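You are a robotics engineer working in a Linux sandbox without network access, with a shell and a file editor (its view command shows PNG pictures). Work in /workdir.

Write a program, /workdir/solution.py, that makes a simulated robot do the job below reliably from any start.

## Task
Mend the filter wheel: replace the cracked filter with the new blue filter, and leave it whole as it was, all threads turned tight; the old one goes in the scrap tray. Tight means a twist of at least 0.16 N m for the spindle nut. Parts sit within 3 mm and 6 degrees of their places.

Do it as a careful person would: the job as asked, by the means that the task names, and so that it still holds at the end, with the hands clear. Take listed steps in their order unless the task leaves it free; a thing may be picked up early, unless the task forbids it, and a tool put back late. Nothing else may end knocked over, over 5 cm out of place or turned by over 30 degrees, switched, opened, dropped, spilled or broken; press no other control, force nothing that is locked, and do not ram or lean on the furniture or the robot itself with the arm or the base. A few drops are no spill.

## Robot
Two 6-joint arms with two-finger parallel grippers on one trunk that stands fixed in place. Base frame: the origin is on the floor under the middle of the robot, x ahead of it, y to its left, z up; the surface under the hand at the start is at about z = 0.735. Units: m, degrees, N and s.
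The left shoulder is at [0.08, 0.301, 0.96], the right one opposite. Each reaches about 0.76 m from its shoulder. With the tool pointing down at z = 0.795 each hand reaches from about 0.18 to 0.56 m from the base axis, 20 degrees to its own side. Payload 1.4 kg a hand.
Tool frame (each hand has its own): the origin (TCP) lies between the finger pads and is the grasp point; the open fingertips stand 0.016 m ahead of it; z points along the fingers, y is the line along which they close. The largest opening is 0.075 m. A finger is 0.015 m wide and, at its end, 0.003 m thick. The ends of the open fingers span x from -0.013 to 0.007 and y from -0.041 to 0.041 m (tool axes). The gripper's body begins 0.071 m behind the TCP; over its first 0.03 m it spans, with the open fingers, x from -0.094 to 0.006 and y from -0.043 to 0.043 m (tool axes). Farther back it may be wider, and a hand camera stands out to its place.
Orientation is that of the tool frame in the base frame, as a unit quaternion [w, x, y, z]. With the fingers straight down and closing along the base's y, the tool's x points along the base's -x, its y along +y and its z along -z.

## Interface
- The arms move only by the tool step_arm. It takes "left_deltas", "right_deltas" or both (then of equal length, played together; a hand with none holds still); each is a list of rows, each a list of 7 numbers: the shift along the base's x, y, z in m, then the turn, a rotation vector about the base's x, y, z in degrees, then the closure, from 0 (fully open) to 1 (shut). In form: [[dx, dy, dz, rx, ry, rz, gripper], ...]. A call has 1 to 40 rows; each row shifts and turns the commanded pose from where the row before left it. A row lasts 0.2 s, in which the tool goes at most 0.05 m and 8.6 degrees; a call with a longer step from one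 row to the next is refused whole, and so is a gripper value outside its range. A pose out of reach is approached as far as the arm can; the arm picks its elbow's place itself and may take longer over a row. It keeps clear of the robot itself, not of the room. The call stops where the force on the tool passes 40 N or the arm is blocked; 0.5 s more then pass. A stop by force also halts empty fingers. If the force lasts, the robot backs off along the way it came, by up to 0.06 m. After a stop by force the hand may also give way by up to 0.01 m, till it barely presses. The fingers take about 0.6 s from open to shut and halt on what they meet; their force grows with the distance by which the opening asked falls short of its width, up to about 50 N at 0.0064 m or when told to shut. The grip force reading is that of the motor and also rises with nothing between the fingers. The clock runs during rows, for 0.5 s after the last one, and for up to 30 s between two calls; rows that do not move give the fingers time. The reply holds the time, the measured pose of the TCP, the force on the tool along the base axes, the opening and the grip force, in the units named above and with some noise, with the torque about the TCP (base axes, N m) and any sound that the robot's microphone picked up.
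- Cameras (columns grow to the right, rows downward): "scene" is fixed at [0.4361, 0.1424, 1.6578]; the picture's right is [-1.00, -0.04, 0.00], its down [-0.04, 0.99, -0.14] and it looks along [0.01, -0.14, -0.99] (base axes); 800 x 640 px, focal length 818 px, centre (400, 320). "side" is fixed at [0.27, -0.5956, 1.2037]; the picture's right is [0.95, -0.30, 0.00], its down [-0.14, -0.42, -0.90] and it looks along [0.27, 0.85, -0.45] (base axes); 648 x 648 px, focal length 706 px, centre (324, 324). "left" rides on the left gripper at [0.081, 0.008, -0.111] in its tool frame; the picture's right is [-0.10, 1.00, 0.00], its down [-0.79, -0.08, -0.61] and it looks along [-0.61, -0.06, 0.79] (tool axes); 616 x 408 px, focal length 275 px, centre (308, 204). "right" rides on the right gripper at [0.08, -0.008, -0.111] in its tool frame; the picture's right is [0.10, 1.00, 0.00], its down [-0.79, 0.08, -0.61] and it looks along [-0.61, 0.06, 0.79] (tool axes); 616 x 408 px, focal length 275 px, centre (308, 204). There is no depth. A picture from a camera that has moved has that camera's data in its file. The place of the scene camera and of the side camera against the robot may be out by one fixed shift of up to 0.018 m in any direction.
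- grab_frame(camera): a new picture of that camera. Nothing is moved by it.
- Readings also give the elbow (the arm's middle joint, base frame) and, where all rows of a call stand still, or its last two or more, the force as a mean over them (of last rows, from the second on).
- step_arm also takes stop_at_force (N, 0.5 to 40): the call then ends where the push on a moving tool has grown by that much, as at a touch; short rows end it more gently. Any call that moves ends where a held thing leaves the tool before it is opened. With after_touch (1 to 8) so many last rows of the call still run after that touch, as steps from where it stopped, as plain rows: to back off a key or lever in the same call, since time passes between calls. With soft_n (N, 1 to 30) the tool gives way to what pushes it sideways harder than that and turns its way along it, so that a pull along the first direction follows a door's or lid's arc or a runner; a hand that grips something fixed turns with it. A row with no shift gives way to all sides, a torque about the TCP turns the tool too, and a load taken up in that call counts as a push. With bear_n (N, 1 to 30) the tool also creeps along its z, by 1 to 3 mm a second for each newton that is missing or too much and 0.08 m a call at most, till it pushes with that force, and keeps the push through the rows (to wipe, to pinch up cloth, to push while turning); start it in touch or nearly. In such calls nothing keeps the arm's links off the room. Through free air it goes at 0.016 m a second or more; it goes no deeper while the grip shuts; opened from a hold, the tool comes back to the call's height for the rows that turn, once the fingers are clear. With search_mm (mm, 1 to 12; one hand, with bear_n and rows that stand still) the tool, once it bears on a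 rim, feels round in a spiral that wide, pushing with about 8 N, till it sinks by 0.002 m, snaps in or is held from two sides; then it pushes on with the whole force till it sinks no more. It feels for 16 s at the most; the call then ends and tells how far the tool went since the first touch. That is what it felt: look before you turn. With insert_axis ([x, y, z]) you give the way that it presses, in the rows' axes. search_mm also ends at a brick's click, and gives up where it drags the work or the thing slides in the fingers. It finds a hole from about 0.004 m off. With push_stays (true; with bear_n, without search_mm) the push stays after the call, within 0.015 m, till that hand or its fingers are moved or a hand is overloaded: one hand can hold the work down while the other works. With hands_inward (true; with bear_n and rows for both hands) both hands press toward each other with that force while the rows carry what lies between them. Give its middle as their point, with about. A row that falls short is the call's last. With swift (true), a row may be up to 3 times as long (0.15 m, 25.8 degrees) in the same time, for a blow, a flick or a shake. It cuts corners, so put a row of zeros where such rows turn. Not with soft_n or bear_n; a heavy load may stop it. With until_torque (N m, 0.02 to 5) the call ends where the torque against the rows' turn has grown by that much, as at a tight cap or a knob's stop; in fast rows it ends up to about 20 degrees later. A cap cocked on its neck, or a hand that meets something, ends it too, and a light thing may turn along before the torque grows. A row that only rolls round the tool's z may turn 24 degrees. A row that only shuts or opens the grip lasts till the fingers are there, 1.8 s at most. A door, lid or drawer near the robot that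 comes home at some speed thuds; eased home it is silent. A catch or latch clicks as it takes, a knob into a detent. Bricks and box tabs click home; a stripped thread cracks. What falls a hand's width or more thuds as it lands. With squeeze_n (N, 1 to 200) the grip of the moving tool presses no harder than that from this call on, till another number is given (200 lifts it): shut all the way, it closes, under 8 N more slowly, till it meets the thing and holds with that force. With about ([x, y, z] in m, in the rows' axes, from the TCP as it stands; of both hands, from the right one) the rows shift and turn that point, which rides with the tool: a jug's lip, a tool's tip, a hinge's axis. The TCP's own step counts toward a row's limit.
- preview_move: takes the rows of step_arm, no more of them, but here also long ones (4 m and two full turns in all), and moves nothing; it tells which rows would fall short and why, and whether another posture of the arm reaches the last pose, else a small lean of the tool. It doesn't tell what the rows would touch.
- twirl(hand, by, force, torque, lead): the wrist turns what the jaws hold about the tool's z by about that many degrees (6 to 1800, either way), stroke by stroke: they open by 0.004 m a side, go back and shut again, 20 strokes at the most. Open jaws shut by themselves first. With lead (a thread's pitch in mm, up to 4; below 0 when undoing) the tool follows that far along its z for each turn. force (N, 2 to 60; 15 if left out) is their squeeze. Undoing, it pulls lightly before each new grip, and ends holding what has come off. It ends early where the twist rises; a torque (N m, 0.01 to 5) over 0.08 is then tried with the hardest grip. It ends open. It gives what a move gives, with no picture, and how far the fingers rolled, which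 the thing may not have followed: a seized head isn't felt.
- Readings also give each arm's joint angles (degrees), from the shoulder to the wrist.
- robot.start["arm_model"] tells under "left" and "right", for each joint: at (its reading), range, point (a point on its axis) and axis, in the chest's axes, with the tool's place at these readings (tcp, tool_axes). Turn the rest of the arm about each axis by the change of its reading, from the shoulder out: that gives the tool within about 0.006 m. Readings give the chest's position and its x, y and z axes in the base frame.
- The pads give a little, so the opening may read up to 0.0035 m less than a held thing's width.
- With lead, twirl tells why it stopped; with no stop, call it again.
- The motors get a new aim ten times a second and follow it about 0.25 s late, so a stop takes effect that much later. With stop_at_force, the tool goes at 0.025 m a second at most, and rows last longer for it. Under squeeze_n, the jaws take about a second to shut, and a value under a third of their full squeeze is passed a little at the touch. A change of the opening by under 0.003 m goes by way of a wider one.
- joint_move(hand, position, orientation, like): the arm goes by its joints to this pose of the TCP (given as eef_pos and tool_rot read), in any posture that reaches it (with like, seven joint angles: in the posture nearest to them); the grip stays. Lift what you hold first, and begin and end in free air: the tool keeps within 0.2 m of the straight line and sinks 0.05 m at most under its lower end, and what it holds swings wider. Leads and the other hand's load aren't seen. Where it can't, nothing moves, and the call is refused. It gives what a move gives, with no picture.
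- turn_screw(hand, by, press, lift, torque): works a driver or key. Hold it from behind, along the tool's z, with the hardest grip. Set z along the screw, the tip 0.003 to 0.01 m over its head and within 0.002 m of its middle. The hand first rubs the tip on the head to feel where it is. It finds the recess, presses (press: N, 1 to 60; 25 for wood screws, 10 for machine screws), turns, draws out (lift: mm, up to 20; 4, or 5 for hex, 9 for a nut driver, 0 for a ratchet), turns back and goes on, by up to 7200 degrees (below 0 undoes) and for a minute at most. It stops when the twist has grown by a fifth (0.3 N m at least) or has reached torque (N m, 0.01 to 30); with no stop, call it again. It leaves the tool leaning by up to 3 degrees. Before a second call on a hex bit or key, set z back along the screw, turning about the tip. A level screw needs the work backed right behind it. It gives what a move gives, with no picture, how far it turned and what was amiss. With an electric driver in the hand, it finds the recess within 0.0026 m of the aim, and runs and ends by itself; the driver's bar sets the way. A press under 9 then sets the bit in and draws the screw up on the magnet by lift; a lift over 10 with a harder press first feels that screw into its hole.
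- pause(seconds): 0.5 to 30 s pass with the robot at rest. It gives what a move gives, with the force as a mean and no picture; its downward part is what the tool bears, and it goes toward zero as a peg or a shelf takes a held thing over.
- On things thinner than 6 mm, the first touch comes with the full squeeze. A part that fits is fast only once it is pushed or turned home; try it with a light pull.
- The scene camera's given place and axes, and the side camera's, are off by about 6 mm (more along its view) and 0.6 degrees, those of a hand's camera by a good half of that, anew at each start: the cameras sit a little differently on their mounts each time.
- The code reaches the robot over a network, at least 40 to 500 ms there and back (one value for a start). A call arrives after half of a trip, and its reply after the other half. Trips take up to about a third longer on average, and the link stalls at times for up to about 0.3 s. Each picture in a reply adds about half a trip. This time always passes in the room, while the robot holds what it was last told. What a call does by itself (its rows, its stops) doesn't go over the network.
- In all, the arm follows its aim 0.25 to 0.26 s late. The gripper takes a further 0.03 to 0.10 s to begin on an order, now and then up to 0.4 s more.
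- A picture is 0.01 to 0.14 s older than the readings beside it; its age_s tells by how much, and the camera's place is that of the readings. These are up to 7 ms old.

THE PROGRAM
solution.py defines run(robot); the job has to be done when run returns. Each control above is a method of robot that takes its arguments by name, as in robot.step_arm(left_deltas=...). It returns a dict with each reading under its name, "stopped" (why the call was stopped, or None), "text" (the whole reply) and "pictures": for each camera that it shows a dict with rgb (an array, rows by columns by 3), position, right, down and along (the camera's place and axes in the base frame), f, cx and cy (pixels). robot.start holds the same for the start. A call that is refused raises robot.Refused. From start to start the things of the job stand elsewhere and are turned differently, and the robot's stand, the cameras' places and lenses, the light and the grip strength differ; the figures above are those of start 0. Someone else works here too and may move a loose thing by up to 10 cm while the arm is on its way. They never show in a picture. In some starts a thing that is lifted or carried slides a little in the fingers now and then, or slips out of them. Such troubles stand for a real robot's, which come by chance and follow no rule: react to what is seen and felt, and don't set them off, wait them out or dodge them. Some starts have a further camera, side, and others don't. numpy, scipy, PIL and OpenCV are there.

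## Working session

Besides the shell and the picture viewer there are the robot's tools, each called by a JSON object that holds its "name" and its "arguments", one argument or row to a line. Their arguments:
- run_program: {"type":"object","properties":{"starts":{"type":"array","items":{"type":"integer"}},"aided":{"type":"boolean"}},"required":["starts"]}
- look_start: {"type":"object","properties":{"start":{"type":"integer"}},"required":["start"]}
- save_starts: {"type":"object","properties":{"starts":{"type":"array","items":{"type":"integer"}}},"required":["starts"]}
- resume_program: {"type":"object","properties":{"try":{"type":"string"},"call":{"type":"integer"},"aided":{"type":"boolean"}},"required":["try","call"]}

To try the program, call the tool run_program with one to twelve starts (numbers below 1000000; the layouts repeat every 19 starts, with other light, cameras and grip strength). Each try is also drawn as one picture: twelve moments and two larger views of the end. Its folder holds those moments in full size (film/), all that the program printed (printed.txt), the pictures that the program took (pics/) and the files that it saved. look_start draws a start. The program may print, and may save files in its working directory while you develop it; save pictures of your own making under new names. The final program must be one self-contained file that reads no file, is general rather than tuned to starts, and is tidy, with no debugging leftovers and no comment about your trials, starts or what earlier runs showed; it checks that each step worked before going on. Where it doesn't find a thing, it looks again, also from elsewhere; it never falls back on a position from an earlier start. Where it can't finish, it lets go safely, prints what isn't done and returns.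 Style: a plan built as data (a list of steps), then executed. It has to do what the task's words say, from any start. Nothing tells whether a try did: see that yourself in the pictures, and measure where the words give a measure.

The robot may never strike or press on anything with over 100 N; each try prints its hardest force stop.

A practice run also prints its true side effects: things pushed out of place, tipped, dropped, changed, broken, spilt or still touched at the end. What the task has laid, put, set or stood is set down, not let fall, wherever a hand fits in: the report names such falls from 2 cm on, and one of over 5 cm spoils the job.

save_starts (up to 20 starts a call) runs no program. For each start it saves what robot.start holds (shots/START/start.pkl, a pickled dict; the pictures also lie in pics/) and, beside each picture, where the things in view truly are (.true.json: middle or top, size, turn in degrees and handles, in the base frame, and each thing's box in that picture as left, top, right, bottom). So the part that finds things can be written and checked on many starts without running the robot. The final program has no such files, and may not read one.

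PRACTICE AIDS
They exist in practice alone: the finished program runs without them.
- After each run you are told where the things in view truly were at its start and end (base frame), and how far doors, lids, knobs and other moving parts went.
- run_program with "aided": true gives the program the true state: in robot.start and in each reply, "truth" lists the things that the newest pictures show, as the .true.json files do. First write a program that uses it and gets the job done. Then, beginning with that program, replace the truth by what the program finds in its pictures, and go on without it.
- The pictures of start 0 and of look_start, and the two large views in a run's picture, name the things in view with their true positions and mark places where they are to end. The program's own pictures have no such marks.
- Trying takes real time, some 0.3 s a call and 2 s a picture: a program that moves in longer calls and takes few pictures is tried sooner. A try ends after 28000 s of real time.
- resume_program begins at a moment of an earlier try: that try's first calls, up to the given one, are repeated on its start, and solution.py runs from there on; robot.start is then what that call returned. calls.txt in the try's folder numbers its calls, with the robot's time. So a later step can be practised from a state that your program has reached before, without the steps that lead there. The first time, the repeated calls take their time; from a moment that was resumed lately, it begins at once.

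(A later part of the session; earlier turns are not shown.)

```bash
cd /workdir && cat src/a_*.py src/b_*.py src/c_*.py
```

```text
from dataclasses import dataclass
from functools import cached_property
from itertools import islice, product

import cv2
import numpy as np
from scipy.spatial.transform import Rotation

inv = np.linalg.inv
norm = np.linalg.norm
MM = 0.001
UP = np.array([0.0, 0.0, 1.0])
TABLE = 0.735
CELL = 0.01
GRID = np.mgrid[0.12:0.92:CELL, -0.56:0.68:CELL]
BENCH = np.c_[GRID.reshape(2, -1).T, np.full(GRID[0].size, TABLE)]


# ---------------------------------------------------------------- poses

def pose(rot=None, at=(0, 0, 0)):
    matrix = np.eye(4)
    if rot is not None:
        matrix[:3, :3] = rot
    matrix[:3, 3] = at
    return matrix


def turn(vector):
    """Rotation matrix of a rotation vector in degrees."""
    return Rotation.from_rotvec(np.array(vector, float), degrees=True).as_matrix()


def turn_of(rot):
    return Rotation.from_matrix(rot).as_rotvec(degrees=True)


def spun(degrees):
    return pose(turn(UP * degrees))


def shift(x=0.0, y=0.0, z=0.0):
    return pose(at=(x, y, z))


def raised(frame, height):
    return shift(z=height) @ frame


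def levelled(frame, z):
    """The same spot and heading, upright at height z."""
    return pose(turn(UP * heading(frame[:3, 0])), (*frame[:2, 3], z))


def between(start, end, count):
    """`count` evenly spaced poses that lead from `start` to `end`."""
    spin, way = turn_of(end[:3, :3] @ start[:3, :3].T), end[:3, 3] - start[:3, 3]
    return [pose(turn(spin * share) @ start[:3, :3], start[:3, 3] + way * share)
            for share in np.arange(1, count + 1) / count]


def apart(one, other):
    """Level distance between two poses."""
    return norm(one[:2, 3] - other[:2, 3])


def angle_between(one, other):
    return norm(turn_of(one[:3, :3] @ other[:3, :3].T))


def tilt_of(frame):
    return np.degrees(np.arccos(np.clip(frame[2, 2], -1, 1)))


def carry(frame, points):
    return np.asarray(points) @ frame[:3, :3].T + frame[:3, 3]


def heading(vector):
    return np.degrees(np.arctan2(vector[1], vector[0]))


def wrap(degrees, period=360.0):
    return (degrees + period / 2) % period - period / 2


def unit(vectors):
    return vectors / np.maximum(norm(vectors, axis=-1, keepdims=True), 1e-12)


def tool_turn(yaw, lean):
    """Fingers down, leaning out by `lean` towards the heading `yaw`."""
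    return turn(UP * yaw) @ turn([0, -lean, 0]) @ np.diag([-1.0, 1.0, -1.0])




def yaw_of(tool):
    return heading(np.cross(tool[:3, 1], UP))
# ---------------------------------------------------------------- pictures

class View:
    """A picture with its camera; `fingers` masks what the hand itself hides."""

    def __init__(self, picture, camera=None):
        axes = np.array([picture["right"], picture["down"], picture["along"]]).T
        self.given = pose(Rotation.from_matrix(axes).as_matrix(), picture["position"])
        self.camera = self.given if camera is None else camera
        self.rgb = np.asarray(picture["rgb"])
        self.image = cv2.GaussianBlur(self.rgb.astype(np.float32), (0, 0), 0.6)
        self.focal = picture["f"]
        self.centre = np.array([picture["cx"], picture["cy"]]) - 0.5
        self.fingers = np.zeros(self.rgb.shape[:2], np.uint8)

    @property
    def eye(self):
        return self.camera[:3, 3]

    def project(self, points):
        local = (np.asarray(points) - self.eye) @ self.camera[:3, :3]
        return local[..., :2] / np.maximum(local[..., 2:], 1e-3) * self.focal + self.centre

    def normals(self, points, tangents):
        along = unit(self.project(points + 1e-4 * tangents) - self.project(points))
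        return np.stack([along[..., 1], -along[..., 0]], -1)

    def shows(self, pixels, margin=4):
        size = np.array(self.rgb.shape[1::-1])
        inside = ((pixels > margin) & (pixels < size - 1 - margin)).all(-1)
        index = np.clip(pixels, 0, size - 1).astype(int)
        return inside & (self.fingers[index[..., 1], index[..., 0]] == 0)

    def sample(self, pixels, image=None, fast=False):
        pixels = np.asarray(pixels, np.float32)
        flat = pixels.reshape(-1, pixels.shape[-2], 2)
        image = self.image if image is None else image
        values = cv2.remap(image, flat[..., 0], flat[..., 1], cv2.INTER_LINEAR if fast else cv2.INTER_CUBIC,
                           borderMode=cv2.BORDER_REPLICATE)
        return values.reshape(pixels.shape[:-1] + image.shape[2:])

    @cached_property
    def table(self):
        """Mask of the bare table top: the largest smooth, colourless region."""
        level = np.log(cv2.GaussianBlur(self.image, (0, 0), 1.0) + 8)
        slope = np.hypot(cv2.Sobel(level, -1, 1, 0), cv2.Sobel(level, -1, 0, 1)).max(2) / 8
        smooth = (slope < 0.016) & (self.fingers == 0) & (np.ptp(level, axis=2) < 0.45)
        smooth = cv2.morphologyEx(smooth.astype(np.uint8), cv2.MORPH_OPEN, np.ones((3, 3), np.uint8))
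        count, labels = cv2.connectedComponents(smooth, connectivity=4)
        pixels = self.project(BENCH)
        column, row = pixels[self.shows(pixels)].astype(int).T
        votes = np.bincount(labels[row, column], minlength=count + 1)
        votes[0] = 0
        return (labels == votes.argmax()) & (votes.max() > 0)

    @cached_property
    def colours(self):
        """Hue (degrees), saturation and brightness, with the table as the white."""
        white = np.median(self.image[self.table if self.table.sum() > 500 else self.fingers == 0], axis=0)
        return cv2.cvtColor(self.image / np.maximum(white, 1), cv2.COLOR_RGB2HSV)

    def coverage(self, mask, centres, radius):
        """Which share of a level circle about each centre the mask covers."""
        pixels = self.project(centres[:, None] + circle(radius, 0, spacing=radius)[0])
        return (self.sample(pixels, mask.astype(np.float32), fast=True) * self.shows(pixels)).mean(1)

    def edges(self, pixels, normals, reach):
        """Offset and strength of the best edge within `reach` pixels along each normal."""
        steps = np.arange(-reach - 1, reach + 1.01, 0.5)
        across = np.c_[-normals[:, 1], normals[:, 0]][:, None]
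        line = pixels[:, None] + steps[None, :, None] * normals[:, None]
        profile = sum(self.sample(line + side * across) for side in (-0.7, 0, 0.7)) / 3
        slope = norm(profile[:, 2:] - profile[:, :-2], axis=2)
        steps = steps[1:-1]
        inner = slope[:, 1:-1]
        peaks = (inner >= slope[:, :-2]) & (inner >= slope[:, 2:])
        merit = peaks * inner * np.exp(-0.5 * (steps[1:-1] / (0.8 * reach)) ** 2)
        rows, best = np.arange(len(pixels)), merit.argmax(1) + 1
        before, peak, after = (slope[rows, best + k] for k in (-1, 0, 1))
        offset = steps[best] + 0.25 * (before - after) / np.minimum(before - 2 * peak + after, -1e-6)
        return offset, peak * (merit.max(1) > 0)


NEAR, FAR, BACK = 1, -1, -2


def circle(radius, z, only=0, at=(0.0, 0.0), spacing=2.0 * MM):
    """Points, tangents and sides of a level edge; `only` keeps its NEAR or FAR half, or its BACK third."""
    count = int(np.clip(2 * np.pi * radius / spacing, 14, 110))
    angle = np.arange(count) * 2 * np.pi / count
    cos, sin = np.cos(angle), np.sin(angle)
    return (np.c_[at[0] + radius * cos, at[1] + radius * sin, np.full(count, z)],
            np.c_[-sin, cos, np.zeros(count)], np.full(count, only))


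def segment(start, end, count, only=0):
    start, end = np.array(start, float), np.array(end, float)
    share = (np.arange(count)[:, None] + 0.5) / count
    return start + share * (end - start), np.tile(unit(end - start), (count, 1)), np.full(count, only)


def joined(pieces):
    return tuple(np.concatenate(part) for part in zip(*pieces))


def hidden(points, eye, drums, slack=0.6 * MM):
    """Which points lie behind upright drums (x, y, radius, foot, top) as seen from `eye`."""
    ray = eye - points
    rise = np.where(abs(ray[:, 2]) < 1e-6, 1e-6, ray[:, 2])
    result = np.zeros(len(points), bool)
    for x, y, radius, foot, top in drums:
        levels = np.array([[foot + abs(slack) / 2], [top - slack]])
        enter, leave = np.sort(np.clip((levels - points[:, 2]) / rise, 0, 1), axis=0)
        off = points[:, :2] - (x, y)
        nearest = np.clip(-(off * ray[:, :2]).sum(1) / ((ray[:, :2] ** 2).sum(1) + 1e-12), enter, leave)
        result |= (leave > enter) & (norm(off + nearest[:, None] * ray[:, :2], axis=1) < radius - slack)
    return result


class Shape:
    """A rigid thing: its edges, the drums that hide edges, drums whose flanks show, and
    further drums that only count as obstacles."""

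    def __init__(self, edges, drums, flanks=(), walls=()):
        self.edges, self.drums, self.flanks, self.walls = map(list, (edges, drums, flanks, walls))
        self.solids = np.array(self.drums + self.flanks + self.walls)

    def __add__(self, other):
        return Shape(self.edges + other.edges, self.drums + other.drums,
                     self.flanks + other.flanks, self.walls + other.walls)

    def contour(self, eye):
        """All edge points and tangents, and which of them face an eye in the shape's frame."""
        pieces = list(self.edges)
        for x, y, radius, foot, top in self.flanks:
            distance = norm(eye[:2] - (x, y))
            if distance > 1.5 * radius:
                for side in (-1, 1):
                    angle = np.arctan2(eye[1] - y, eye[0] - x) + side * np.arccos(radius / distance)
                    u, v = x + radius * np.cos(angle), y + radius * np.sin(angle)
                    pieces.append(segment((u, v, foot), (u, v, top), max(2, int((top - foot) / (2.6 * MM)))))
        points, tangents, only = joined(pieces)
        towards = (np.cross(tangents, UP) * unit((eye - points) * (1, 1, 0))).sum(1)
        facing = only * towards >= 1.3 * (only == BACK)
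        return points, tangents, facing & ~hidden(points, eye, self.drums)

    def seen(self, view, place, others=()):
        points, tangents, seen = self.contour(carry(inv(place), view.eye))
        placed = carry(place, points)
        seen &= view.shows(view.project(placed))
        for shape, where in others:
            back = inv(where)
            seen &= ~hidden(carry(back, placed), carry(back, view.eye), shape.drums, -1.5 * MM)
        return points, tangents, seen

    def outline(self, view, place, others=()):
        """The edge points, with tangents, that the view shows of the thing at `place`."""
        points, tangents, seen = self.seen(view, place, others)
        return points[seen], tangents[seen]


class Tumbled(Shape):
    """A shape that `rest` turns over; `bulk` is an upright drum round it."""

    def __init__(self, shape, rest, bulk):
        super().__init__([], [bulk])
        self.inner, self.rest = shape, rest

    def contour(self, eye):
        points, tangents, facing = self.inner.contour(carry(inv(self.rest), eye))
        return carry(self.rest, points), tangents @ self.rest[:3, :3].T, facing


@dataclass
class Fit:
    """A place found in a picture, the share and the number of outline points that matched,
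    and the covariance of three turns and three shifts in the shape's axes."""
    place: np.ndarray
    share: float
    count: int
    doubt: np.ndarray


def nudged(place, change):
    return place @ pose(turn(change[:3]), change[3:])


def track(view, shape, guess, spread, others=(), reaches=(6, 5, 4, 3, 2, 2), start=None, yaw=None):
    """Fit a shape's edges to a picture. `spread` is the prior about `guess`: three turns
    (degrees) and three shifts (m), in the shape's own axes or in those of the heading `yaw`."""
    axes = np.kron(np.eye(2), np.eye(3) if yaw is None else guess[:3, :3].T @ turn(UP * yaw))
    prior = axes @ np.diag(np.array(spread, float) ** -2) @ axes.T
    relative = np.eye(4) if start is None else inv(guess) @ start
    change = np.r_[turn_of(relative[:3, :3]), relative[:3, 3]]
    probes = np.diag([1e-3] * 3 + [1e-6] * 3)
    for reach in reaches:
        place = nudged(guess, change)
        points, tangents = shape.outline(view, place, others)
        if len(points) < 10:
            return Fit(guess, 0.0, 0, inv(prior))
        pixels = view.project(carry(place, points))
        normals = view.normals(carry(place, points), tangents @ place[:3, :3].T)
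        offset, strength = view.edges(pixels, normals, reach)
        found = pixels + offset[:, None] * normals
        trust = np.clip((strength - 3) / 12, 0, 1)

        def misfit(trial):
            return ((view.project(carry(nudged(guess, trial), points)) - found) * normals).sum(1)

        base = misfit(change)
        slopes = np.array([(misfit(change + probe) - base) / probe.sum() for probe in probes]).T
        step = np.zeros(6)
        for _ in range(6):
            error = base + slopes @ step
            weight = trust / (1 + (error / (0.2 * reach)) ** 2) / 0.4 ** 2
            normal = slopes.T @ (weight[:, None] * slopes) + prior
            step = -np.linalg.solve(normal, slopes.T @ (weight * base) + prior @ change)
        change = change + step
    matched = (abs(base + slopes @ step) < 0.6) & (strength > 5)
    return Fit(nudged(guess, change), matched.mean(), int(matched.sum()), inv(normal))


def slide(view, shape, guess, span, others=()):
    """Slide a shape about a guess: how well it lies on edges at best, and where that is."""
    points, tangents = shape.outline(view, guess, others)
    if len(points) < 15:
        return 0.0, guess
    pitch = 1.4 * norm(view.eye - guess[:3, 3]) / view.focal
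    line = np.arange(-span, span + 1e-9, max(pitch, span / 22))
    grid = np.stack(np.meshgrid(line, line, 0), -1).reshape(-1, 3)
    thin = slice(None, None, 1 + len(points) // 120)
    points, tangents = carry(guess, points[thin]), tangents[thin] @ guess[:3, :3].T
    pixels, out = view.project(points + grid[:, None]), 1.3 * view.normals(points, tangents)
    step = norm(view.sample(pixels + out, fast=True) - view.sample(pixels - out, fast=True), axis=-1)
    score = (step / (step + 12) * view.shows(pixels)).mean(1)
    return score.max(), pose(at=grid[score.argmax()]) @ guess


def comb(view, shape, guess, span, yaws=(0,), others=()):
    """Slide and spin a shape about a guess: its best place for each yaw, the likeliest first."""
    found = [slide(view, shape, guess @ spun(yaw), span, others) for yaw in yaws]
    return [place for score, place in sorted(found, key=lambda pair: -pair[0]) if score]


# ---------------------------------------------------------------- the hand in its own picture

MOUNT = {"left": pose(turn([-28.488, -31.356, 91.734]), (0.0805, 0.0080, -0.1107)),
         "right": pose(turn([-30.596, -27.718, 81.108]), (0.0805, -0.0078, -0.1106))}
FINGER = MM * np.array([[-41.9, 1.8, -27.0], [-7.6, -0.3, 11.5], [5.8, 0.2, 16.45],
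                        [7.05, 2.7, 16.15], [7.2, 7.5, -11.9], [7.4, 21.7, -46.0]])
WRIST = np.array([-0.044, 0, -0.1663])
LENS = np.array([0.081, 0, -0.111])
BODY = np.array([-0.044, 0, -0.086])
PAD = np.array([0.0005, 0, 0.009])
FULL_OPENING = 0.0752


def finger_corners(side, opening):
    return (FINGER + (0, opening / 2, 0)) * (1, side, 1)


def finger_edges(opening):
    """Outline points of both fingers in the tool's frame; normals point off the finger."""
    pieces = []
    for side in (-1, 1):
        corners = finger_corners(side, opening)
        for k, count in enumerate((16, 6, 2, 12, 16)):
            points, tangents, _ = segment(corners[k], corners[k + 1], count)
            pieces.append((points, side * tangents))
    return joined(pieces)


def finger_skin():
    """Points all over one shut finger, about 3 mm apart."""
    corners = np.vstack([FINGER, MM * np.array([[-85, 2, -60], [7, 0, -60], [-60, 15, -60]])])
    shares = np.array([(a, b, 40 - a - b) for a in range(41) for b in range(41 - a)]) / 40
    faces = ((1, 2, 3), (1, 3, 4), (0, 1, 4), (0, 4, 5), (0, 5, 8), (0, 6, 8), (0, 1, 2), (0, 2, 7), (0, 6, 7))
    points = np.vstack([FINGER] + [shares @ corners[list(face)] for face in faces])
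    return points[np.unique(np.floor(points / (3.5 * MM)), axis=0, return_index=True)[1]]


SKIN = finger_skin()


def hand_points(opening):
    """Points on the fingers, the camera with its stalk, the body and the wrist, in the tool's frame."""
    cube = np.mgrid[-1:2, -1:2, -1:2].reshape(3, -1).T
    return np.vstack([(SKIN + (0, opening / 2, 0)) * (1, side, 1) for side in (-1, 1)]
                     + [LENS + cube * (0.011, 0.019, 0.011), np.linspace(LENS, LENS * UP, 8),
                        BODY + cube * (0.05, 0.043, 0.015), WRIST + 0.04 * unit(cube)])


def mask_fingers(view, tool, opening):
    height, width = view.fingers.shape
    lowest = height
    for side in (-1, 1):
        corners = view.project(carry(tool, finger_corners(side, opening)))
        lowest = min(lowest, corners[0, 1] - 3)
        feet = [(corners[-1, 0] + side * 70, corners[-1, 1] + 60), (corners[0, 0], height)]
        cv2.fillPoly(view.fingers, [np.int32(np.round(np.vstack([corners, feet])))], 1)
    view.fingers[int(lowest):, width // 6:-width // 8] = 1
    view.fingers = cv2.dilate(view.fingers, np.ones((5, 5), np.uint8))


def find_mount(side, shots):
    """The camera's true place on the hand, from (picture, opening) pairs; None if unclear."""
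    nominal = MOUNT[side]
    views = [(View(picture, nominal), *finger_edges(opening)) for picture, opening in shots]
    grid = np.mgrid[-10:10.1:1.25, -10:10.1:1.25, -10:10.1:1.25].reshape(3, -1).T * MM
    contrast = 0
    for view, points, tangents in views:
        grey = cv2.GaussianBlur(view.image.mean(2), (0, 0), 1.5)
        pixels, out = view.project(points - grid[:, None]), 2 * view.normals(points, tangents)
        step = view.sample(pixels + out, grey) - view.sample(pixels - out, grey)
        contrast = contrast + np.clip(step, -20, 60).sum(1)
    change = np.r_[0, 0, 0, grid[contrast.argmax()]]
    spread = np.array([0.25] * 3 + [2.5 * MM] * 3)
    probes = np.diag([1e-3] * 3 + [1e-6] * 3)

    def mounted(trial):
        return pose(turn(trial[:3]) @ nominal[:3, :3], nominal[:3, 3] + trial[3:])

    def pixels_at(trial):
        for view, _, _ in views:
            view.camera = mounted(trial)
        return [view.project(points) for view, points, _ in views]

    for reach in (4, 3, 2, 2, 2):
        pixels = pixels_at(change)
        normals = [view.normals(points, tangents) for view, points, tangents in views]
        found = [view.edges(p, n, reach) for (view, _, _), p, n in zip(views, pixels, normals)]
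        offset, strength = (np.concatenate(part) for part in zip(*found))
        pixels, normals = np.vstack(pixels), np.vstack(normals)
        slopes = np.array([((np.vstack(pixels_at(change + probe)) - pixels) * normals).sum(1) / probe.sum()
                           for probe in probes]).T
        step = np.zeros(6)
        for _ in range(6):
            weight = (strength > 10) / (1 + ((slopes @ step - offset) / (0.15 * reach)) ** 2) / 0.3 ** 2
            normal = slopes.T @ (weight[:, None] * slopes) + np.diag(spread ** -2.0)
            step = np.linalg.solve(normal, slopes.T @ (weight * offset) - change / spread ** 2)
        change = change + step
    matched = (abs(slopes @ step - offset) < 0.6) & (strength > 10)
    return mounted(change) if matched.mean() > 0.55 else None


# ---------------------------------------------------------------- reach

ARM_FOOT = {"left": np.array([0.06, 0.3, 0.96]), "right": np.array([0.06, -0.3, 0.96])}
UPPER_ARM, FOREARM, FOREARM_KINK = 0.264, 0.2523, 13.76


def joint_slack(side, tool):
    """Degrees left to the nearest joint limit at this tool pose; negative out of reach.
    A nearly straight elbow counts as a limit, since the readings go astray there."""
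    wrist = carry(tool, WRIST) - ARM_FOOT[side]
    out = unit(wrist * (1, 1, 0))
    across = np.cross(UP, out)
    fingers = tool[:3, 2]
    link = unit(fingers - (fingers @ across) * across)
    reach = wrist - 0.074 * link - 0.02 * out
    span = norm(reach)
    if span >= UPPER_ARM + FOREARM:
        return -1000 * (span - UPPER_ARM - FOREARM) - 10
    elbow = np.arccos((span ** 2 - UPPER_ARM ** 2 - FOREARM ** 2) / (2 * UPPER_ARM * FOREARM))
    shoulder = (np.arctan2(reach @ out, reach[2])
                - np.arctan2(FOREARM * np.sin(elbow), UPPER_ARM + FOREARM * np.cos(elbow)))
    pitch = np.degrees(np.arctan2(link @ out, link[2]) - shoulder - elbow) - FOREARM_KINK
    roll = np.degrees(np.arccos(np.clip(tool[:3, 0] @ np.cross(across, link), -1, 1)))
    return min(88 - abs(wrap(pitch)), 118 - roll, (np.degrees(elbow) - 18) / 2, 161 - np.degrees(elbow))


def joint_lines(side, tool):
    """A point on each joint's axis, and that axis, from the shoulder to the wrist."""
    foot, fingers = ARM_FOOT[side], tool[:3, 2]
    wrist = carry(tool, WRIST)
    out = unit((wrist - foot) * (1, 1, 0))
    across = np.cross(UP, out)
    link = unit(fingers - (fingers @ across) * across)
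    shoulder, knuckle = foot + 0.02 * out, wrist - 0.074 * link
    span = min(norm(knuckle - shoulder), UPPER_ARM + FOREARM - 1e-6)
    line = unit(knuckle - shoulder)
    along = (span ** 2 + UPPER_ARM ** 2 - FOREARM ** 2) / (2 * span)
    elbow = shoulder + along * line + np.sqrt(UPPER_ARM ** 2 - along ** 2) * np.cross(line, across)
    return [(foot, UP), (shoulder, across), (elbow, across), (knuckle, across),
            (wrist, np.cross(across, link)), (wrist, fingers)]


class Calibration:
    """Where the tool truly is, given its reading: joint offsets and sag, fitted to
    sightings of the module, plus what the newest sighting left unexplained."""

    NOISE = np.array([0.15] * 3 + [0.7 * MM] * 3)

    def __init__(self, side):
        self.side = side
        self.sightings = []
        self.weights = np.zeros(self.effects(pose(tool_turn(0, 0), ARM_FOOT[side] + (0.3, 0, 0))).shape[1])
        self.rest = np.zeros(6)

    def effects(self, reading):
        at, mass = reading[:3, 3], carry(reading, (-0.04, 0, -0.12))
        lines = joint_lines(self.side, reading)
        screws = [np.r_[axis, np.radians(np.cross(axis, at - point))] for point, axis in lines]
        sags = [4 * screw * (np.cross(UP, mass - point) @ axis)
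                for screw, (point, axis) in zip(screws[1:5], lines[1:5])]
        shifts = [np.r_[0, 0, 0, axis] for axis in np.diag([20, 20, 8]) * MM]
        mount = [np.r_[0, 0, 0, 0.4 * MM * axis] for axis in reading[:3, :3].T]
        return np.array([2.5 * screw for screw in screws] + sags + shifts + mount).T

    def learn(self, reading, truth, doubt):
        """Take in a sighting; `doubt` is its covariance, as turns and shifts of the tool."""
        error = np.r_[turn_of(truth[:3, :3] @ reading[:3, :3].T), truth[:3, 3] - reading[:3, 3]]
        effects, noise = self.effects(reading), np.diag(self.NOISE ** 2)
        scale = inv(np.linalg.cholesky(noise + doubt))
        self.sightings.append((reading[:3, 3], reading[:3, 2], scale @ effects, scale @ error))
        alike = [sum(norm(at - a) < 0.02 and norm(way - w) < 0.1 for a, w, _, _ in self.sightings)
                 for at, way, _, _ in self.sightings]
        rows = np.vstack([s[2] / np.sqrt(n) for s, n in zip(self.sightings, alike)])
        values = np.concatenate([s[3] / np.sqrt(n) for s, n in zip(self.sightings, alike)])
        self.weights = np.linalg.solve(rows.T @ rows + np.eye(rows.shape[1]), rows.T @ values)
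        self.rest = noise @ np.linalg.solve(noise + doubt, error - effects @ self.weights)

    def truth(self, reading):
        error = self.effects(reading) @ self.weights + self.rest
        return pose(turn(error[:3]) @ reading[:3, :3], reading[:3, 3] + error[3:])

    def reading(self, truth):
        reading = truth
        for _ in range(4):
            reading = reading @ inv(self.truth(reading)) @ truth
        return reading
```

```bash
cd /workdir && cat src/d_*.py src/e_*.py src/f_*.py
```

```text
# ---------------------------------------------------------------- shapes of the parts
# Each shape stands on its own origin; sizes are in millimetres.

def rim(radius, z, only=0, at=(0, 0), spacing=2.0):
    return circle(radius * MM, z * MM, only, np.multiply(at, MM), spacing * MM)


def drum(radius, foot, top, at=(0, 0)):
    return tuple(MM * np.array([*at, radius, foot, top]))


def oblong(half_x, half_y, z, only, cut=0.0):
    """The four edges of a level rectangle, each `cut` short of the corners."""
    corners = MM * np.array([(half_x * x, half_y * y, z) for x, y in CORNERS])
    return [segment(a + unit(b - a) * cut * MM, b - unit(b - a) * cut * MM, 30, only)
            for a, b in zip(np.roll(corners, 1, 0), corners)]


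def fence(half_x, half_y, radius, top):
    """A row of drums along a rectangle."""
    return [drum(radius, 0, top, point[:2] / MM) for point in joined(oblong(half_x, half_y, 0, 0))[0]]


def ring_shape(z=0.0, at=(0, 0), spacing=2.0):
    return Shape([rim(15.65, z, NEAR, at, spacing), rim(15.75, z + 13, FAR, at, spacing),
                  rim(12.4, z + 17, BACK, at, spacing)],
                 [drum(15.75, z, z + 13, at), drum(12.9, z + 13, z + 17.4, at)],
                 [drum(15.75, z + 1, z + 12, at)])


def open_module(vacant):
    """The module without its cover, and without the filter and ring of one slot."""
    collars = [drum(13.5, 32, 36, at) for at in SLOTS]
    wheel = PLATE + Shape([rim(9.75, 55.4)], [drum(9.7, 32, 55.4), drum(3, 55.4, 103)] + collars,
                          walls=[drum(6, 55.4, 103)])
    return sum((ring_shape(43, at, 2.5) for slot, at in enumerate(SLOTS) if slot != vacant), wheel)


PITCH, THREAD = 1 * MM, 6 * MM
CORNERS = [(-1, -1), (1, -1), (1, 1), (-1, 1)]
SLOTS = [45 * turn(UP * angle)[:2, 0] for angle in range(30, 360, 60)]
PLATE = Shape(oblong(79.8, 79.8, 20.5, FAR) + oblong(79.25, 79.25, 1.9, NEAR) + [rim(66, 31.5)]
              + [rim(3.8, 23.4, 0, (69.07 * x, 69.07 * y)) for x, y in CORNERS],
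              [drum(66, 26, 31.5)], walls=fence(70, 70, 10, 23))
SHUT_MODULE = PLATE + Shape([rim(64.05, 59.9, FAR)] + [rim(13.37, 60, 0, at, 3) for at in SLOTS],
                            [drum(64, 55, 59.9), drum(19.5, 60, 76), drum(23, 76, 90), drum(14, 90, 115)]
                            + [drum(17, 32, 56, at) for at in SLOTS])
NUT = Shape([rim(12.1, 18.3, spacing=1.5), rim(13.05, 7.3, NEAR, spacing=1.5), rim(3.4, 18.3)],
            [drum(12.1, 7, 18.3)], [drum(13.2, 8, 16)])
PULLEY = Shape([rim(22.2, 14), rim(22.25, 0.3, NEAR), rim(3.5, 14)], [drum(22.2, 0.3, 14)],
               [drum(22.6, 1, 13)])
COVER = Shape([rim(64, 4), rim(19, 19.75), rim(18.85, 4, NEAR), rim(3.6, 20)]
              + [rim(13.37, 4, 0, at, 2.5) for at in SLOTS],
              [drum(18.85, 4, 19.75), drum(64, 0, 4)], [drum(18.85, 5, 19)])
RING = ring_shape()
FILTER = Shape([rim(11.8, 0, NEAR, spacing=1.5), rim(12.05, 17.2, FAR, spacing=1.5),
                rim(10.9, 18, NEAR, spacing=1.5)], [drum(12, 0, 17.2)], [drum(12.2, 1, 14)])
NUT_ALL_ROUND = Shape([rim(12.1, 18.3), rim(13.05, 7.3), rim(7.7, 0), rim(3.4, 18.3), rim(3.4, 0)],
                      [drum(12.1, 7, 18.3), drum(7.7, 0, 8)], [drum(13.2, 8, 16), drum(7.8, 0, 5.3)])
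PULLEY_ALL_ROUND = Shape([rim(22.2, 14), rim(22.2, 0), rim(3.5, 14), rim(3.5, 0)], [drum(22.2, 0, 14)], PULLEY.flanks)
RING_ALL_ROUND = Shape([rim(15.65, 0), rim(15.75, 13), rim(12.4, 17)], RING.drums, RING.flanks)
FILTER_ALL_ROUND = Shape([rim(11.8, 0), rim(12.05, 17.2)], FILTER.drums, FILTER.flanks)
TRAY = Shape(oblong(55, 41.2, 25, FAR, 8) + oblong(54, 41.2, 1, NEAR, 8), [], walls=fence(53, 39, 2.5, 25))


# ---------------------------------------------------------------- the things, and finding them

@dataclass
class Berth:
    """A pose that rides on a base: the module, the tray, a hand, or the table (None).
    In a `keyed` one, a part that is not round has to keep to its heading."""
    base: object
    local: np.ndarray
    keyed: bool = False

    @property
    def place(self):
        return self.local if self.base is None else self.base.place @ self.local


@dataclass
class Grip:
    """How a part is held: the fingertips' height over its foot, the opening on the way to it,
    the width that it reads (all mm), and the squeeze (N)."""
    tips: float
    opening: float
    width: float
    squeeze: float


@dataclass(eq=False)
class Posture:
    """A way to rest. A part's place is always the upright frame on its footprint, and `rest` is its
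    own frame in that one. `waist`: how high the pads hold it if it has tumbled (mm)."""
    shape: Shape
    rest: np.ndarray
    period: float = 0
    waist: float = None


@dataclass(eq=False)
class Thing:
    """Sizes in mm. `period`: the turn after which it looks the same again, 0 if it is round.
    `seat`: its height in the module. `lead_in`: how far over the seat it meets its guide.
    `glass`: the least and the most colour that its glass shows."""
    name: str
    shape: Shape
    radius: float
    height: float
    tint: object
    period: float = 0
    grip: Grip = None
    seat: float = 0
    lead_in: float = 0
    glass: tuple = None
    at: Berth = None
    lost: bool = True
    fallen: bool = False

    def __post_init__(self):
        self.postures = [Posture(self.shape, np.eye(4), self.period)]
        self.rest_in(self.postures[0])

    def may_tumble(self, all_round, waist, reversible=False):
        """Add the postures on its side, with its top along x, and on its head."""
        lying = shift(-waist * MM, 0, self.radius * MM) @ pose(turn((0, 90, 0)))
        bulk = drum(self.radius, 0, 2 * self.radius)
        self.postures.append(Posture(Tumbled(all_round, lying, bulk), lying, 180, self.radius))
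        if not reversible:
            inverted, bulk = pose(turn((0, 180, 0)), UP * self.height * MM), drum(self.radius, 0, self.height)
            self.postures.append(Posture(Tumbled(all_round, inverted, bulk), inverted, 0, 10.5))

    def rest_in(self, posture):
        self.posture, self.shape, self.body, self.period = posture, posture.shape, posture.shape, posture.period

    @property
    def upright(self):
        return self.posture is self.postures[0]

    @property
    def lying(self):
        return not self.upright and self.period > 0

    @property
    def place(self):
        return self.at.place

    @property
    def base(self):
        return self.at and self.at.base

    def put_at(self, place, base=None):
        self.at = Berth(base, place if base is None else inv(base.place) @ place)
        self.lost = False

    def mask(self, view):
        return self.tint(*np.moveaxis(view.colours, 2, 0)) & ~view.table


def coloured(wanted, tolerance):
    return lambda hue, saturation, value: (abs(wrap(hue - wanted)) < tolerance) & (saturation > 0.28)


def shaded(darkest, brightest):
    return lambda hue, saturation, value: ((darkest < value) & (value < brightest)
                                           & (saturation * value < 0.25))


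def make_things():
    blue, filter_grip = coloured(220, 25), Grip(8.5, 34, 23.6, 24)
    things = {thing.name: thing for thing in (
        Thing("module", SHUT_MODULE, 88, 62, shaded(0, 9), 180),
        Thing("scrap tray", TRAY, 48, 25, coloured(0, 14), 180),
        Thing("new filter", FILTER, 12.5, 18, blue, 0, filter_grip, 32, 5, (0.2, 1)),
        Thing("cracked filter", FILTER, 12.5, 18, blue, 0, filter_grip, 32, 5, (0, 0.3)),
        Thing("baffle ring", RING, 16, 17, shaded(0, 0.45), 0, Grip(3, 40, 30.6, 24), 43, 7),
        Thing("wheel cover", COVER, 64, 20, shaded(0.3, 9), 60, Grip(7, 55, 36.7, 25), 56, 47),
        Thing("belt pulley", PULLEY, 22.5, 14, coloured(24, 14), 0, Grip(3.5, 62, 43.0, 24), 76, 27),
        Thing("spindle nut", NUT, 13, 18, shaded(0.35, 9), 0, Grip(3, 40, 24.7, 30), 96, 7))}
    things["new filter"].may_tumble(FILTER_ALL_ROUND, 11)
    things["cracked filter"].may_tumble(FILTER_ALL_ROUND, 11)
    things["baffle ring"].may_tumble(RING_ALL_ROUND, 10.5)
    things["belt pulley"].may_tumble(PULLEY_ALL_ROUND, 10.5, reversible=True)
    things["spindle nut"].may_tumble(NUT_ALL_ROUND, 12.5)
    return things


def tint_share(view, thing, feet):
    """How much of the thing's colour shows where it would stand, for each of these feet."""
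    mask = thing.mask(view)
    return np.mean([view.coverage(mask, feet + UP * high * thing.height * MM, wide * thing.radius * MM)
                    for wide, high in ((0.4, 0.5), (0.9, 0.15), (0.8, 0.9))], 0)


def looks_like(view, thing, place):
    """Whether the thing's colours show at this place. Glass, which may glare, is judged only in a new place."""
    anew = thing.glass and (thing.at is None or apart(place, thing.place) > 0.02)
    glass = glass_colour(view, carry(place, UP * thing.height * MM)) if anew else None
    return (tint_share(view, thing, place[None, :3, 3])[0] > 0.25
            and (glass is None or thing.glass[0] <= glass <= thing.glass[1]))


def likely_spots(view, thing, count=4):
    """Spots with the thing's colour on them and bare table round them, the likeliest first."""
    radius = thing.radius * MM
    around = view.coverage(view.table, BENCH, 1.4 * radius + 0.02)
    score = tint_share(view, thing, BENCH) * np.minimum(around + 0.5, 2.5 * around).clip(0, 1)
    for _ in range(count):
        if score.max() < 0.25:
            return
        near = norm(BENCH - BENCH[score.argmax()], axis=1) < 1.5 * radius + CELL
        yield np.average(BENCH[near], 0, np.maximum(score[near] - 0.8 * score.max(), 0))
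        score[near] = 0


def find_near(view, shape, place, spread, others):
    """Fit a shape that is a few millimetres from `place` at most; None if it is not there."""
    fits = [track(view, shape, place, spread, others, (4, 3, 2, 2), start)
            for start in comb(view, shape, place, 6 * MM, others=others) + [place]]
    best = max(fits, key=lambda fit: fit.share)
    return best if best.share > 0.55 and best.count > 30 else None


def search(view, thing, spread, others=(), accept=lambda fit: True):
    """Fit a thing that stands on the table: near its last place first, then anywhere."""
    def guesses():
        span, half = 0.011 + 0.3 * thing.radius * MM, thing.period / 2
        facing = np.eye(4)
        if thing.at:
            facing = levelled(thing.place, TABLE if thing.lost else thing.place[2, 3])
            yield 0.72, facing
            for place in comb(view, thing.shape, facing, span, (0, -4, 4) if half else (0,), others):
                yield 0.5 if thing.grip and not thing.lost else 0.62, place
        for spot in likely_spots(view, thing):
            yaws = np.arange(-half, half, 4) if half else (0,)
            for place in comb(view, thing.shape, pose(facing[:3, :3], spot), span, yaws, others)[:4]:
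                yield 0.62, place

    for least, guess in guesses():
        fit = track(view, thing.shape, guess, spread, others)
        for enough, height in ((0.8, spread[5]), (least, spread[5] + 3 * MM)):
            if 0.35 < fit.share <= enough:
                fit = track(view, thing.shape, guess, (*spread[:5], height), others, (8, 6, 5, 4, 3, 2, 2), fit.place)
        if fit.share > least and fit.count > 12 + thing.radius and accept(fit) and looks_like(view, thing, fit.place):
            return fit
    return None


def hunt(view, part, feet, span, others):
    """Guesses (posture, place) at a fallen part near any of these feet: the likeliest few of each posture."""
    feet = feet[tint_share(view, part, feet) > 0.1]
    for posture in part.postures:
        yaws = range(0, 360, 15) if posture.waist and posture.period else range(0, posture.period or 1, 4)
        found = [slide(view, posture.shape, pose(turn(UP * yaw), foot), span, others) for foot in feet for yaw in yaws]
        for score, place in sorted(found, key=lambda pair: -pair[0])[:3 + len(yaws) // 6]:
            if score:
                yield posture, place


def glass_colour(view, centre):
    """Strength of the colour seen through a small level disc; None if the picture lacks it."""
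    pixels = view.project(centre + np.vstack([circle(radius * MM, 0)[0] for radius in (1.5, 3, 4)]))
    if not view.shows(pixels).all():
        return None
    hue, saturation, _ = view.sample(pixels[None], view.colours, fast=True)[0].T
    return abs((saturation * np.exp(1j * np.radians(hue))).mean())


# ---------------------------------------------------------------- cameras and arms

class Mishap(Exception):
    """A step went wrong in a way that another attempt may mend."""


class FixedCamera:
    def __init__(self, robot, name):
        self.robot, self.name, self.camera = robot, name, None

    @property
    def aligned(self):
        return self.camera is not None

    def faces(self, view, place):
        return True

    def look(self):
        return View(self.robot.grab_frame(camera=self.name)["pictures"][self.name], self.camera)

    def align(self, view, fit, place):
        self.camera = view.camera = place @ inv(fit.place) @ view.camera


class Arm:
    """One arm with its hand and camera. All poses are true ones, not readings."""

    def __init__(self, robot, side):
        self.robot, self.side = robot, side
        self.calibration = Calibration(side)
        self.mount = None
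        self.closure = 0.0
        self.load = None
        self.home = pose(tool_turn(0, 0), (0.27, 0.42 if side == "left" else -0.42, 0.98))
        self.note(robot.start)

    def note(self, reply):
        w, x, y, z = reply[self.side + "_tool_rot"]
        self.reading = pose(Rotation.from_quat([x, y, z, w]).as_matrix(), reply[self.side + "_eef_pos"])
        self.opening = reply[self.side + "_grip_width"]
        self.twist = reply[self.side + "_wrist_torque"][2]
        self.stopped = reply.get("stopped")

    @property
    def place(self):
        return self.calibration.truth(self.reading)

    @property
    def aligned(self):
        return len(self.calibration.sightings) >= 3

    def slack(self, tool):
        return joint_slack(self.side, tool @ inv(self.calibration.truth(tool)) @ tool)

    def within_reach(self, tool):
        """This pose, leaning further out if the arm needs that to get there."""
        across = np.cross(unit((tool[:3, 3] - ARM_FOOT[self.side]) * (1, 1, 0)), UP)
        options = (pose(turn(across * more) @ tool[:3, :3], tool[:3, 3]) for more in range(0, 45, 3))
        return next((option for option in options if self.slack(option) > 4), tool)

    def send(self, rows, **options):
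        rows = [[float(value) for value in (*row, self.closure)] for row in rows]
        self.note(self.robot.step_arm(**{self.side + "_deltas": rows}, **options))
        if self.load and self.opening < (self.load.grip.width - 7) * MM:
            part, self.load = self.load, None
            part.put_at(part.place)
            part.lost = part.fallen = True
            raise Mishap(f"the {part.name} slipped out of the fingers")

    def follow(self, poses, **options):
        """Change the command by as much as these poses differ from one to the next."""
        readings = [self.calibration.reading(place) for place in poses]
        self.send([(*(b[:3, 3] - a[:3, 3]), *turn_of(b[:3, :3] @ a[:3, :3].T))
                   for a, b in zip(readings, readings[1:])], **options)

    def move(self, goal, pace=0.025, **options):
        """Go straight to a pose, `pace` metres a row."""
        start = self.place
        rows = max(norm(goal[:3, 3] - start[:3, 3]) / pace, angle_between(goal, start) / 7)
        self.follow([start] + between(start, goal, min(int(rows) + 1, 40)), **options)
        if self.stopped:
            raise Mishap(f"the {self.side} arm was stopped: {self.stopped}")

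    def circle(self, axis, degrees, pitch=0.0, pace=7.5, **options):
        """Turn about an upright axis, `pace` degrees a row, following a thread of this pitch."""
        start = self.place
        self.follow([raised(axis @ spun(angle) @ inv(axis) @ start, pitch * angle / 360)
                     for angle in np.linspace(0, degrees, 1 + int(np.ceil(abs(degrees) / pace)))], **options)

    def feel(self, distance, stride=2 * MM, limit=2.2 * MM):
        """Go straight up (or down, if negative) in short strides, as long as the hand keeps up.
        Takes back what it fell behind by, and tells whether it got all the way."""
        count = int(np.ceil(abs(distance) / stride))
        stride, aim, lag = distance / count, self.place, 0.0
        for _ in range(count):
            before = self.place[2, 3]
            self.follow([aim, raised(aim, stride)])
            aim = raised(aim, stride)
            lag = max(0.0, 0.9 * lag + abs(stride) - np.sign(stride) * (self.place[2, 3] - before))
            if lag > limit or self.stopped:
                self.follow([aim, raised(aim, -np.sign(stride) * lag)])
                return False
        return True

    def jiggle(self, axis, press=2.5 * MM, sway=2.4 * MM):
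        """Press down lightly while swaying and twisting about an axis; tells whether the hand sank."""
        start = self.place
        path = [pose(at=turn(UP * angle / 8) @ (sway * np.sin(np.radians(angle)), 0, -press))
                @ axis @ spun(2.5 * np.sin(np.radians(angle / 2))) @ inv(axis) @ start
                for angle in np.linspace(0, 1440, 39)]
        self.follow([start] + path)
        sunk = start[2, 3] - self.place[2, 3]
        self.follow([start, raised(start, max(0, press - sunk))])
        return sunk > 0.55 * press

    def jaws(self, opening, **options):
        self.closure = float(np.clip(1 - opening / FULL_OPENING, 0, 1))
        self.send([np.zeros(6)], **options)

    def picture(self):
        return self.robot.grab_frame(camera=self.side)["pictures"][self.side]

    def find_camera(self):
        """Learn how the camera sits on the hand, from the fingers in its picture."""
        shots = []
        for opening in (0.03, 0.075):
            self.jaws(opening)
            shots.append((self.picture(), self.opening))
        self.mount = find_mount(self.side, shots)
        return self.mount is not None

    def faces(self, view, place):
        """Whether a place is seen well: from close by, or from high up and not at the picture's margin."""
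        central = abs(view.project(place[:3, 3] + 0.03 * UP) - view.centre) < (125, 170)
        return apart(self.place, place) < 0.07 or central.all() and self.place[2, 3] > TABLE + 0.14

    def look(self):
        view = View(self.picture(), self.place @ self.mount)
        mask_fingers(view, self.place, self.opening)
        return view

    def align(self, view, fit, place):
        """Learn from a landmark that stands at `place` but was seen as `fit`."""
        spread = np.kron(np.eye(2), place[:3, :3])
        spread[3:, :3] = np.radians(np.cross(place[:3, :3].T, self.place[:3, 3] - place[:3, 3]).T)
        self.calibration.learn(self.reading, place @ inv(fit.place) @ self.place, 2 * spread @ fit.doubt @ spread.T)
        view.camera = self.place @ self.mount
```

```bash
cd /workdir && cat src/g_*.py
```

```text
# ---------------------------------------------------------------- what is where

# How far a fit may stray from its guess: three turns (degrees), three shifts (m).
ANY_WAY = (4, 4, 4, 20 * MM, 20 * MM, 20 * MM)
EXPECTED = (0.4, 0.4, 0.4, 3 * MM, 3 * MM, 1.5 * MM)
ON_TABLE = (0.5, 0.5, 5, 10 * MM, 10 * MM, 1 * MM)
FALLEN = (3, 3, 8, 6 * MM, 6 * MM, 3 * MM)
ON_AXIS = (0.7, 0.7, 2, 0.4 * MM, 0.4 * MM, 2 * MM)
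JUST_GRIPPED = (0.3, 0.4, 2, 1.5 * MM, 1.5 * MM, 1 * MM)
STEADY = (0.2, 0.2, 0.5, 0.4 * MM, 0.4 * MM, 0.3 * MM)
SLID = (0.3, 3, 2, 3 * MM, 0.7 * MM, 3 * MM)

CLUTTER_HEIGHT = 0.045
CLASH, TOLERABLE = 100, 250


class Scene:
    """The things and the bare table, kept up to date from pictures. The module is the landmark
    by which every camera is set right."""

    def __init__(self):
        self.things = make_things()
        self.module, self.tray = self.things["module"], self.things["scrap tray"]
        self.bare = np.zeros(len(BENCH), bool)
        self.slot = None

    def seat_of(self, part):
        spot = SLOTS[self.slot] if part.seat < self.things["wheel cover"].seat else (0, 0)
        return Berth(self.module, shift(*np.multiply((*spot, part.seat), MM)), keyed=True)

    def assume_whole(self, slot):
        self.slot, self.module.body = slot, open_module(slot)
        for part in self.things.values():
            if part.grip and part.name != "new filter":
                part.put_at(self.seat_of(part).place, self.module)
        nut = self.things["spindle nut"]
        nut.put_at(raised(nut.place, -THREAD), self.module)

    def others(self, thing):
        return [other for other in self.things.values() if other is not thing and not other.lost]

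    def screens(self, thing):
        """What may hide a thing's edges."""
        return [(other.body, other.place) for other in self.others(thing)]

    def sight_module(self, view, aligned):
        """Fit the module. Where the camera is known well, its fixed parts alone count."""
        module, screens = self.module, self.screens(self.module)
        expected = aligned and not module.lost
        if expected and (fit := find_near(view, module.body, module.place, EXPECTED, screens)):
            return fit
        shut = self.slot is None or self.things["wheel cover"].base is module
        module.shape = SHUT_MODULE if shut else module.body
        fit = search(view, module, ANY_WAY, () if shut else screens)
        if fit and (module.lost or aligned and apart(fit.place, module.place) > 0.015):
            if expected and (abs(fit.place[2, 3] - TABLE) > 0.007 or tilt_of(fit.place) > 1.5):
                return None
            module.put_at(levelled(fit.place, TABLE))
        elif fit and expected:
            return find_near(view, module.body, fit.place, ANY_WAY, screens)
        return fit

    def observe(self, camera):
        """A new picture. If the module shows in it, it sets the camera right (`view.sure`)."""
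        view, fit = camera.look(), None
        if self.module.lost or camera.faces(view, self.module.place):
            fit = self.sight_module(view, camera.aligned)
        if fit:
            camera.align(view, fit, self.module.place)
        view.sure = fit is not None
        return view

    def map_table(self, view):
        self.bare |= view.coverage(view.table, BENCH, 2 * MM) > 0.9

    def locate(self, view, thing):
        """Bring a thing's place up to date; tells whether the picture shows it."""
        if not thing.lost:
            return (self.locate_seated if thing.base is self.module else self.locate_loose)(view, thing)
        return bool(thing.grip and thing.at) and self.locate_seated(view, thing) or self.locate_loose(view, thing)

    def locate_seated(self, view, part):
        guesses, seat = [part.place], self.seat_of(part).place
        if part.lost:
            upright = pose(levelled(part.place, 0)[:3, :3], seat[:3, 3])
            guesses = [raised(upright, height * MM) for height in (0, -4, 4, part.lead_in)]
        fits = [(track(view, part.shape, guess, ON_AXIS, self.screens(part)), guess) for guess in guesses]
        fit, guess = max(fits, key=lambda pair: pair[0].share)
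        clear = fit.share > (0.65 if part.lost else 0.5)
        likely = fit.share > 0.3 and looks_like(view, part, fit.place)
        shows = clear and likely and view.sure if part.lost else clear or likely
        if shows and clear and view.sure:
            part.put_at(raised(guess, fit.place[2, 3] - guess[2, 3]), self.module)
        return shows

    def locate_loose(self, view, thing):
        def unclaimed(fit):
            if thing.fallen and apart(fit.place, thing.place) < 0.015:
                return True
            return all(apart(fit.place, other.place) > 0.8 * other.radius * MM for other in self.others(thing)
                       if not isinstance(other.base, Arm) and self.tray not in (thing, other, thing.base)
                       or other is self.module)

        fit = search(view, thing, ON_TABLE, self.screens(thing), unclaimed)
        if fit:
            place, ray = fit.place, fit.place[:3, 3] - view.eye
            if thing is self.tray or norm(ray) > 0.25 and not thing.fallen:
                place = pose(at=ray * (TABLE - place[2, 3]) / ray[2]) @ place
            self.settle(thing, place)
        return fit is not None

    def settle(self, thing, place):
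        binned = thing.grip and not self.tray.lost and in_tray(self.tray.place, place)
        thing.put_at(levelled(place, place[2, 3]), self.tray if binned else None)

    def ledges(self, part, spots):
        """These spots, each put on top of what is under it."""
        drums = self.obstacles(part)[0]
        under = norm(spots[:, None, :2] - drums[:, :2], axis=2) < drums[:, 2]
        on_plate = (abs(carry(inv(self.module.place), spots)[:, :2]) < 0.08).all(1)
        return np.c_[spots[:, :2], np.maximum((under * drums[:, 3]).max(1), TABLE + 0.0205 * on_plate)]

    def is_new(self, spot, part):
        """Whether a spot was bare before, and no other thing has been put there."""
        return (self.bare[norm(BENCH - spot, axis=1) < 0.016].mean() > 0.4
                and all(norm(spot[:2] - other.place[:2, 3]) > other.radius * MM for other in self.others(part)))

    def identify(self, views, part, spot, span):
        """Tell a fallen part's posture and place from close pictures of a spot; False if it is not there."""
        line, screens = np.arange(-span, span + MM, 0.02), self.screens(part)
        feet = self.ledges(part, spot + np.stack(np.meshgrid(line, line, 0), -1).reshape(-1, 3))
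        best, found = 0.5, None
        for posture, guess in (guess for view in views for guess in hunt(view, part, feet, 0.014, screens)):
            fits = [track(view, posture.shape, slide(view, posture.shape, guess, 7 * MM, screens)[1], FALLEN, screens)
                    for view in views]
            expected = not part.lost and posture is part.posture and (
                not part.lying or angle_between(guess, part.place) < 45)
            merit = sum(fit.count for fit in fits) / (15 + sum(fit.count / max(fit.share, 0.01) for fit in fits))
            if merit + 0.08 * expected > best and all(
                    tint_share(view, part, fit.place[None, :3, 3])[0] > 0.25 for view, fit in zip(views, fits)):
                best, found = merit + 0.08 * expected, (posture, fits[-1].place)
        part.lost = found is None
        if found:
            part.rest_in(found[0])
            self.settle(part, found[1])
        return not part.lost

    def room(self, ignoring=None):
        """For each cell of the table, the distance to the nearest thing or unseen place."""
        bare = np.pad(self.bare.reshape(GRID.shape[1:]).astype(np.uint8), 1)
        room = CELL * cv2.distanceTransform(bare, cv2.DIST_L2, 5)[1:-1, 1:-1].ravel() + 0.015
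        for thing in self.others(ignoring):
            if not isinstance(thing.base, Arm):
                outer = (1.3 if thing.period == 180 else 1) * thing.radius * MM
                room = np.minimum(room, norm(BENCH[:, :2] - thing.place[:2, 3], axis=1) - outer)
        return room

    def obstacles(self, ignoring=None):
        """Drums (x, y, radius, top) of the known things, and of whatever else is on the table."""
        known, unknown = [], ~self.bare
        for thing in self.things.values():
            if thing.lost or isinstance(thing.base, Arm):
                continue
            unknown &= norm(BENCH[:, :2] - thing.place[:2, 3], axis=1) > 1.3 * thing.radius * MM + 0.025
            if thing is not ignoring:
                solids = thing.body.solids
                tops = carry(thing.place, solids[:, [0, 1, 4]])
                known.append(np.c_[tops[:, :2], solids[:, 2], tops[:, 2]])
        rest = BENCH[unknown]
        return np.vstack(known), np.c_[rest[:, :2], np.full(len(rest), 0.003), rest[:, 2] + CLUTTER_HEIGHT]


def in_tray(tray, place):
    return (abs((inv(tray) @ place)[:2, 3]) < (0.05, 0.037)).all()


def gaps(points, drums, within=0.03):
    """How near the points come to each of the drums that are close at all."""
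    points = points[points[:, 2] < drums[:, 3].max(initial=0) + within]
    if not len(points):
        return np.zeros(0)
    margin = drums[:, 2:3] + within
    drums = drums[((drums[:, :2] > points[:, :2].min(0) - margin)
                   & (drums[:, :2] < points[:, :2].max(0) + margin)).all(1)]
    level = norm(points[:, None, :2] - drums[:, :2], axis=2) - drums[:, 2]
    return np.maximum(level, points[:, None, 2] - drums[:, 3]).min(0)


def grasp(part, place, yaw, lean):
    """The tool pose that holds a part resting at `place`; one that lies is held across its axis."""
    if part.lying:
        yaw = yaw + wrap(heading(place[:3, 0]) - yaw, 180)
    rot = tool_turn(yaw, lean)
    if not part.upright:
        return pose(rot, place[:3, 3] + UP * part.posture.waist * MM - rot @ PAD)
    ahead = np.clip((lean - 28) / 5, -4, 2.5)
    tips = place[:3, 3] + turn(UP * yaw) @ (ahead * MM, 0, part.grip.tips * MM)
    return pose(rot, tips - rot @ (FINGER[2] * (1, 0, 1)))


def clear_of_trunk(tool):
    return carry(tool, [WRIST, LENS])[:, 0].min() > 0.185


def awkwardness(arm, tool, part, obstacles, headroom):
    """What speaks against working at this pose: little reach left, and things close by."""
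    slack = min(arm.slack(tool), arm.slack(raised(tool, headroom)) + 3)
    if slack < 0 or abs(yaw_of(tool)) > 90 + 10 * part.lying or not clear_of_trunk(tool):
        return np.inf
    points = carry(tool, np.vstack([hand_points(gap * MM) for gap in (part.grip.opening, part.grip.width)]))
    known, unknown = (gaps(points, drums) for drums in obstacles)
    clash = max(5 - slack, -0.5 - known.min(initial=1) / MM)
    crowding = (np.clip(1 - np.sort(known)[:6] / 0.012, 0, 1) ** 2).sum()
    crowding += 4 * np.clip(1 - unknown.min(initial=1) / 0.012, 0, 1)
    aside = abs(wrap(yaw_of(tool) - heading(tool[:3, 3] - ARM_FOOT[arm.side])))
    return (CLASH + 40 * clash if clash > 0 else 0) + 2 * crowding + max(0, 14 - slack) / 4 + (aside / 70) ** 2
```

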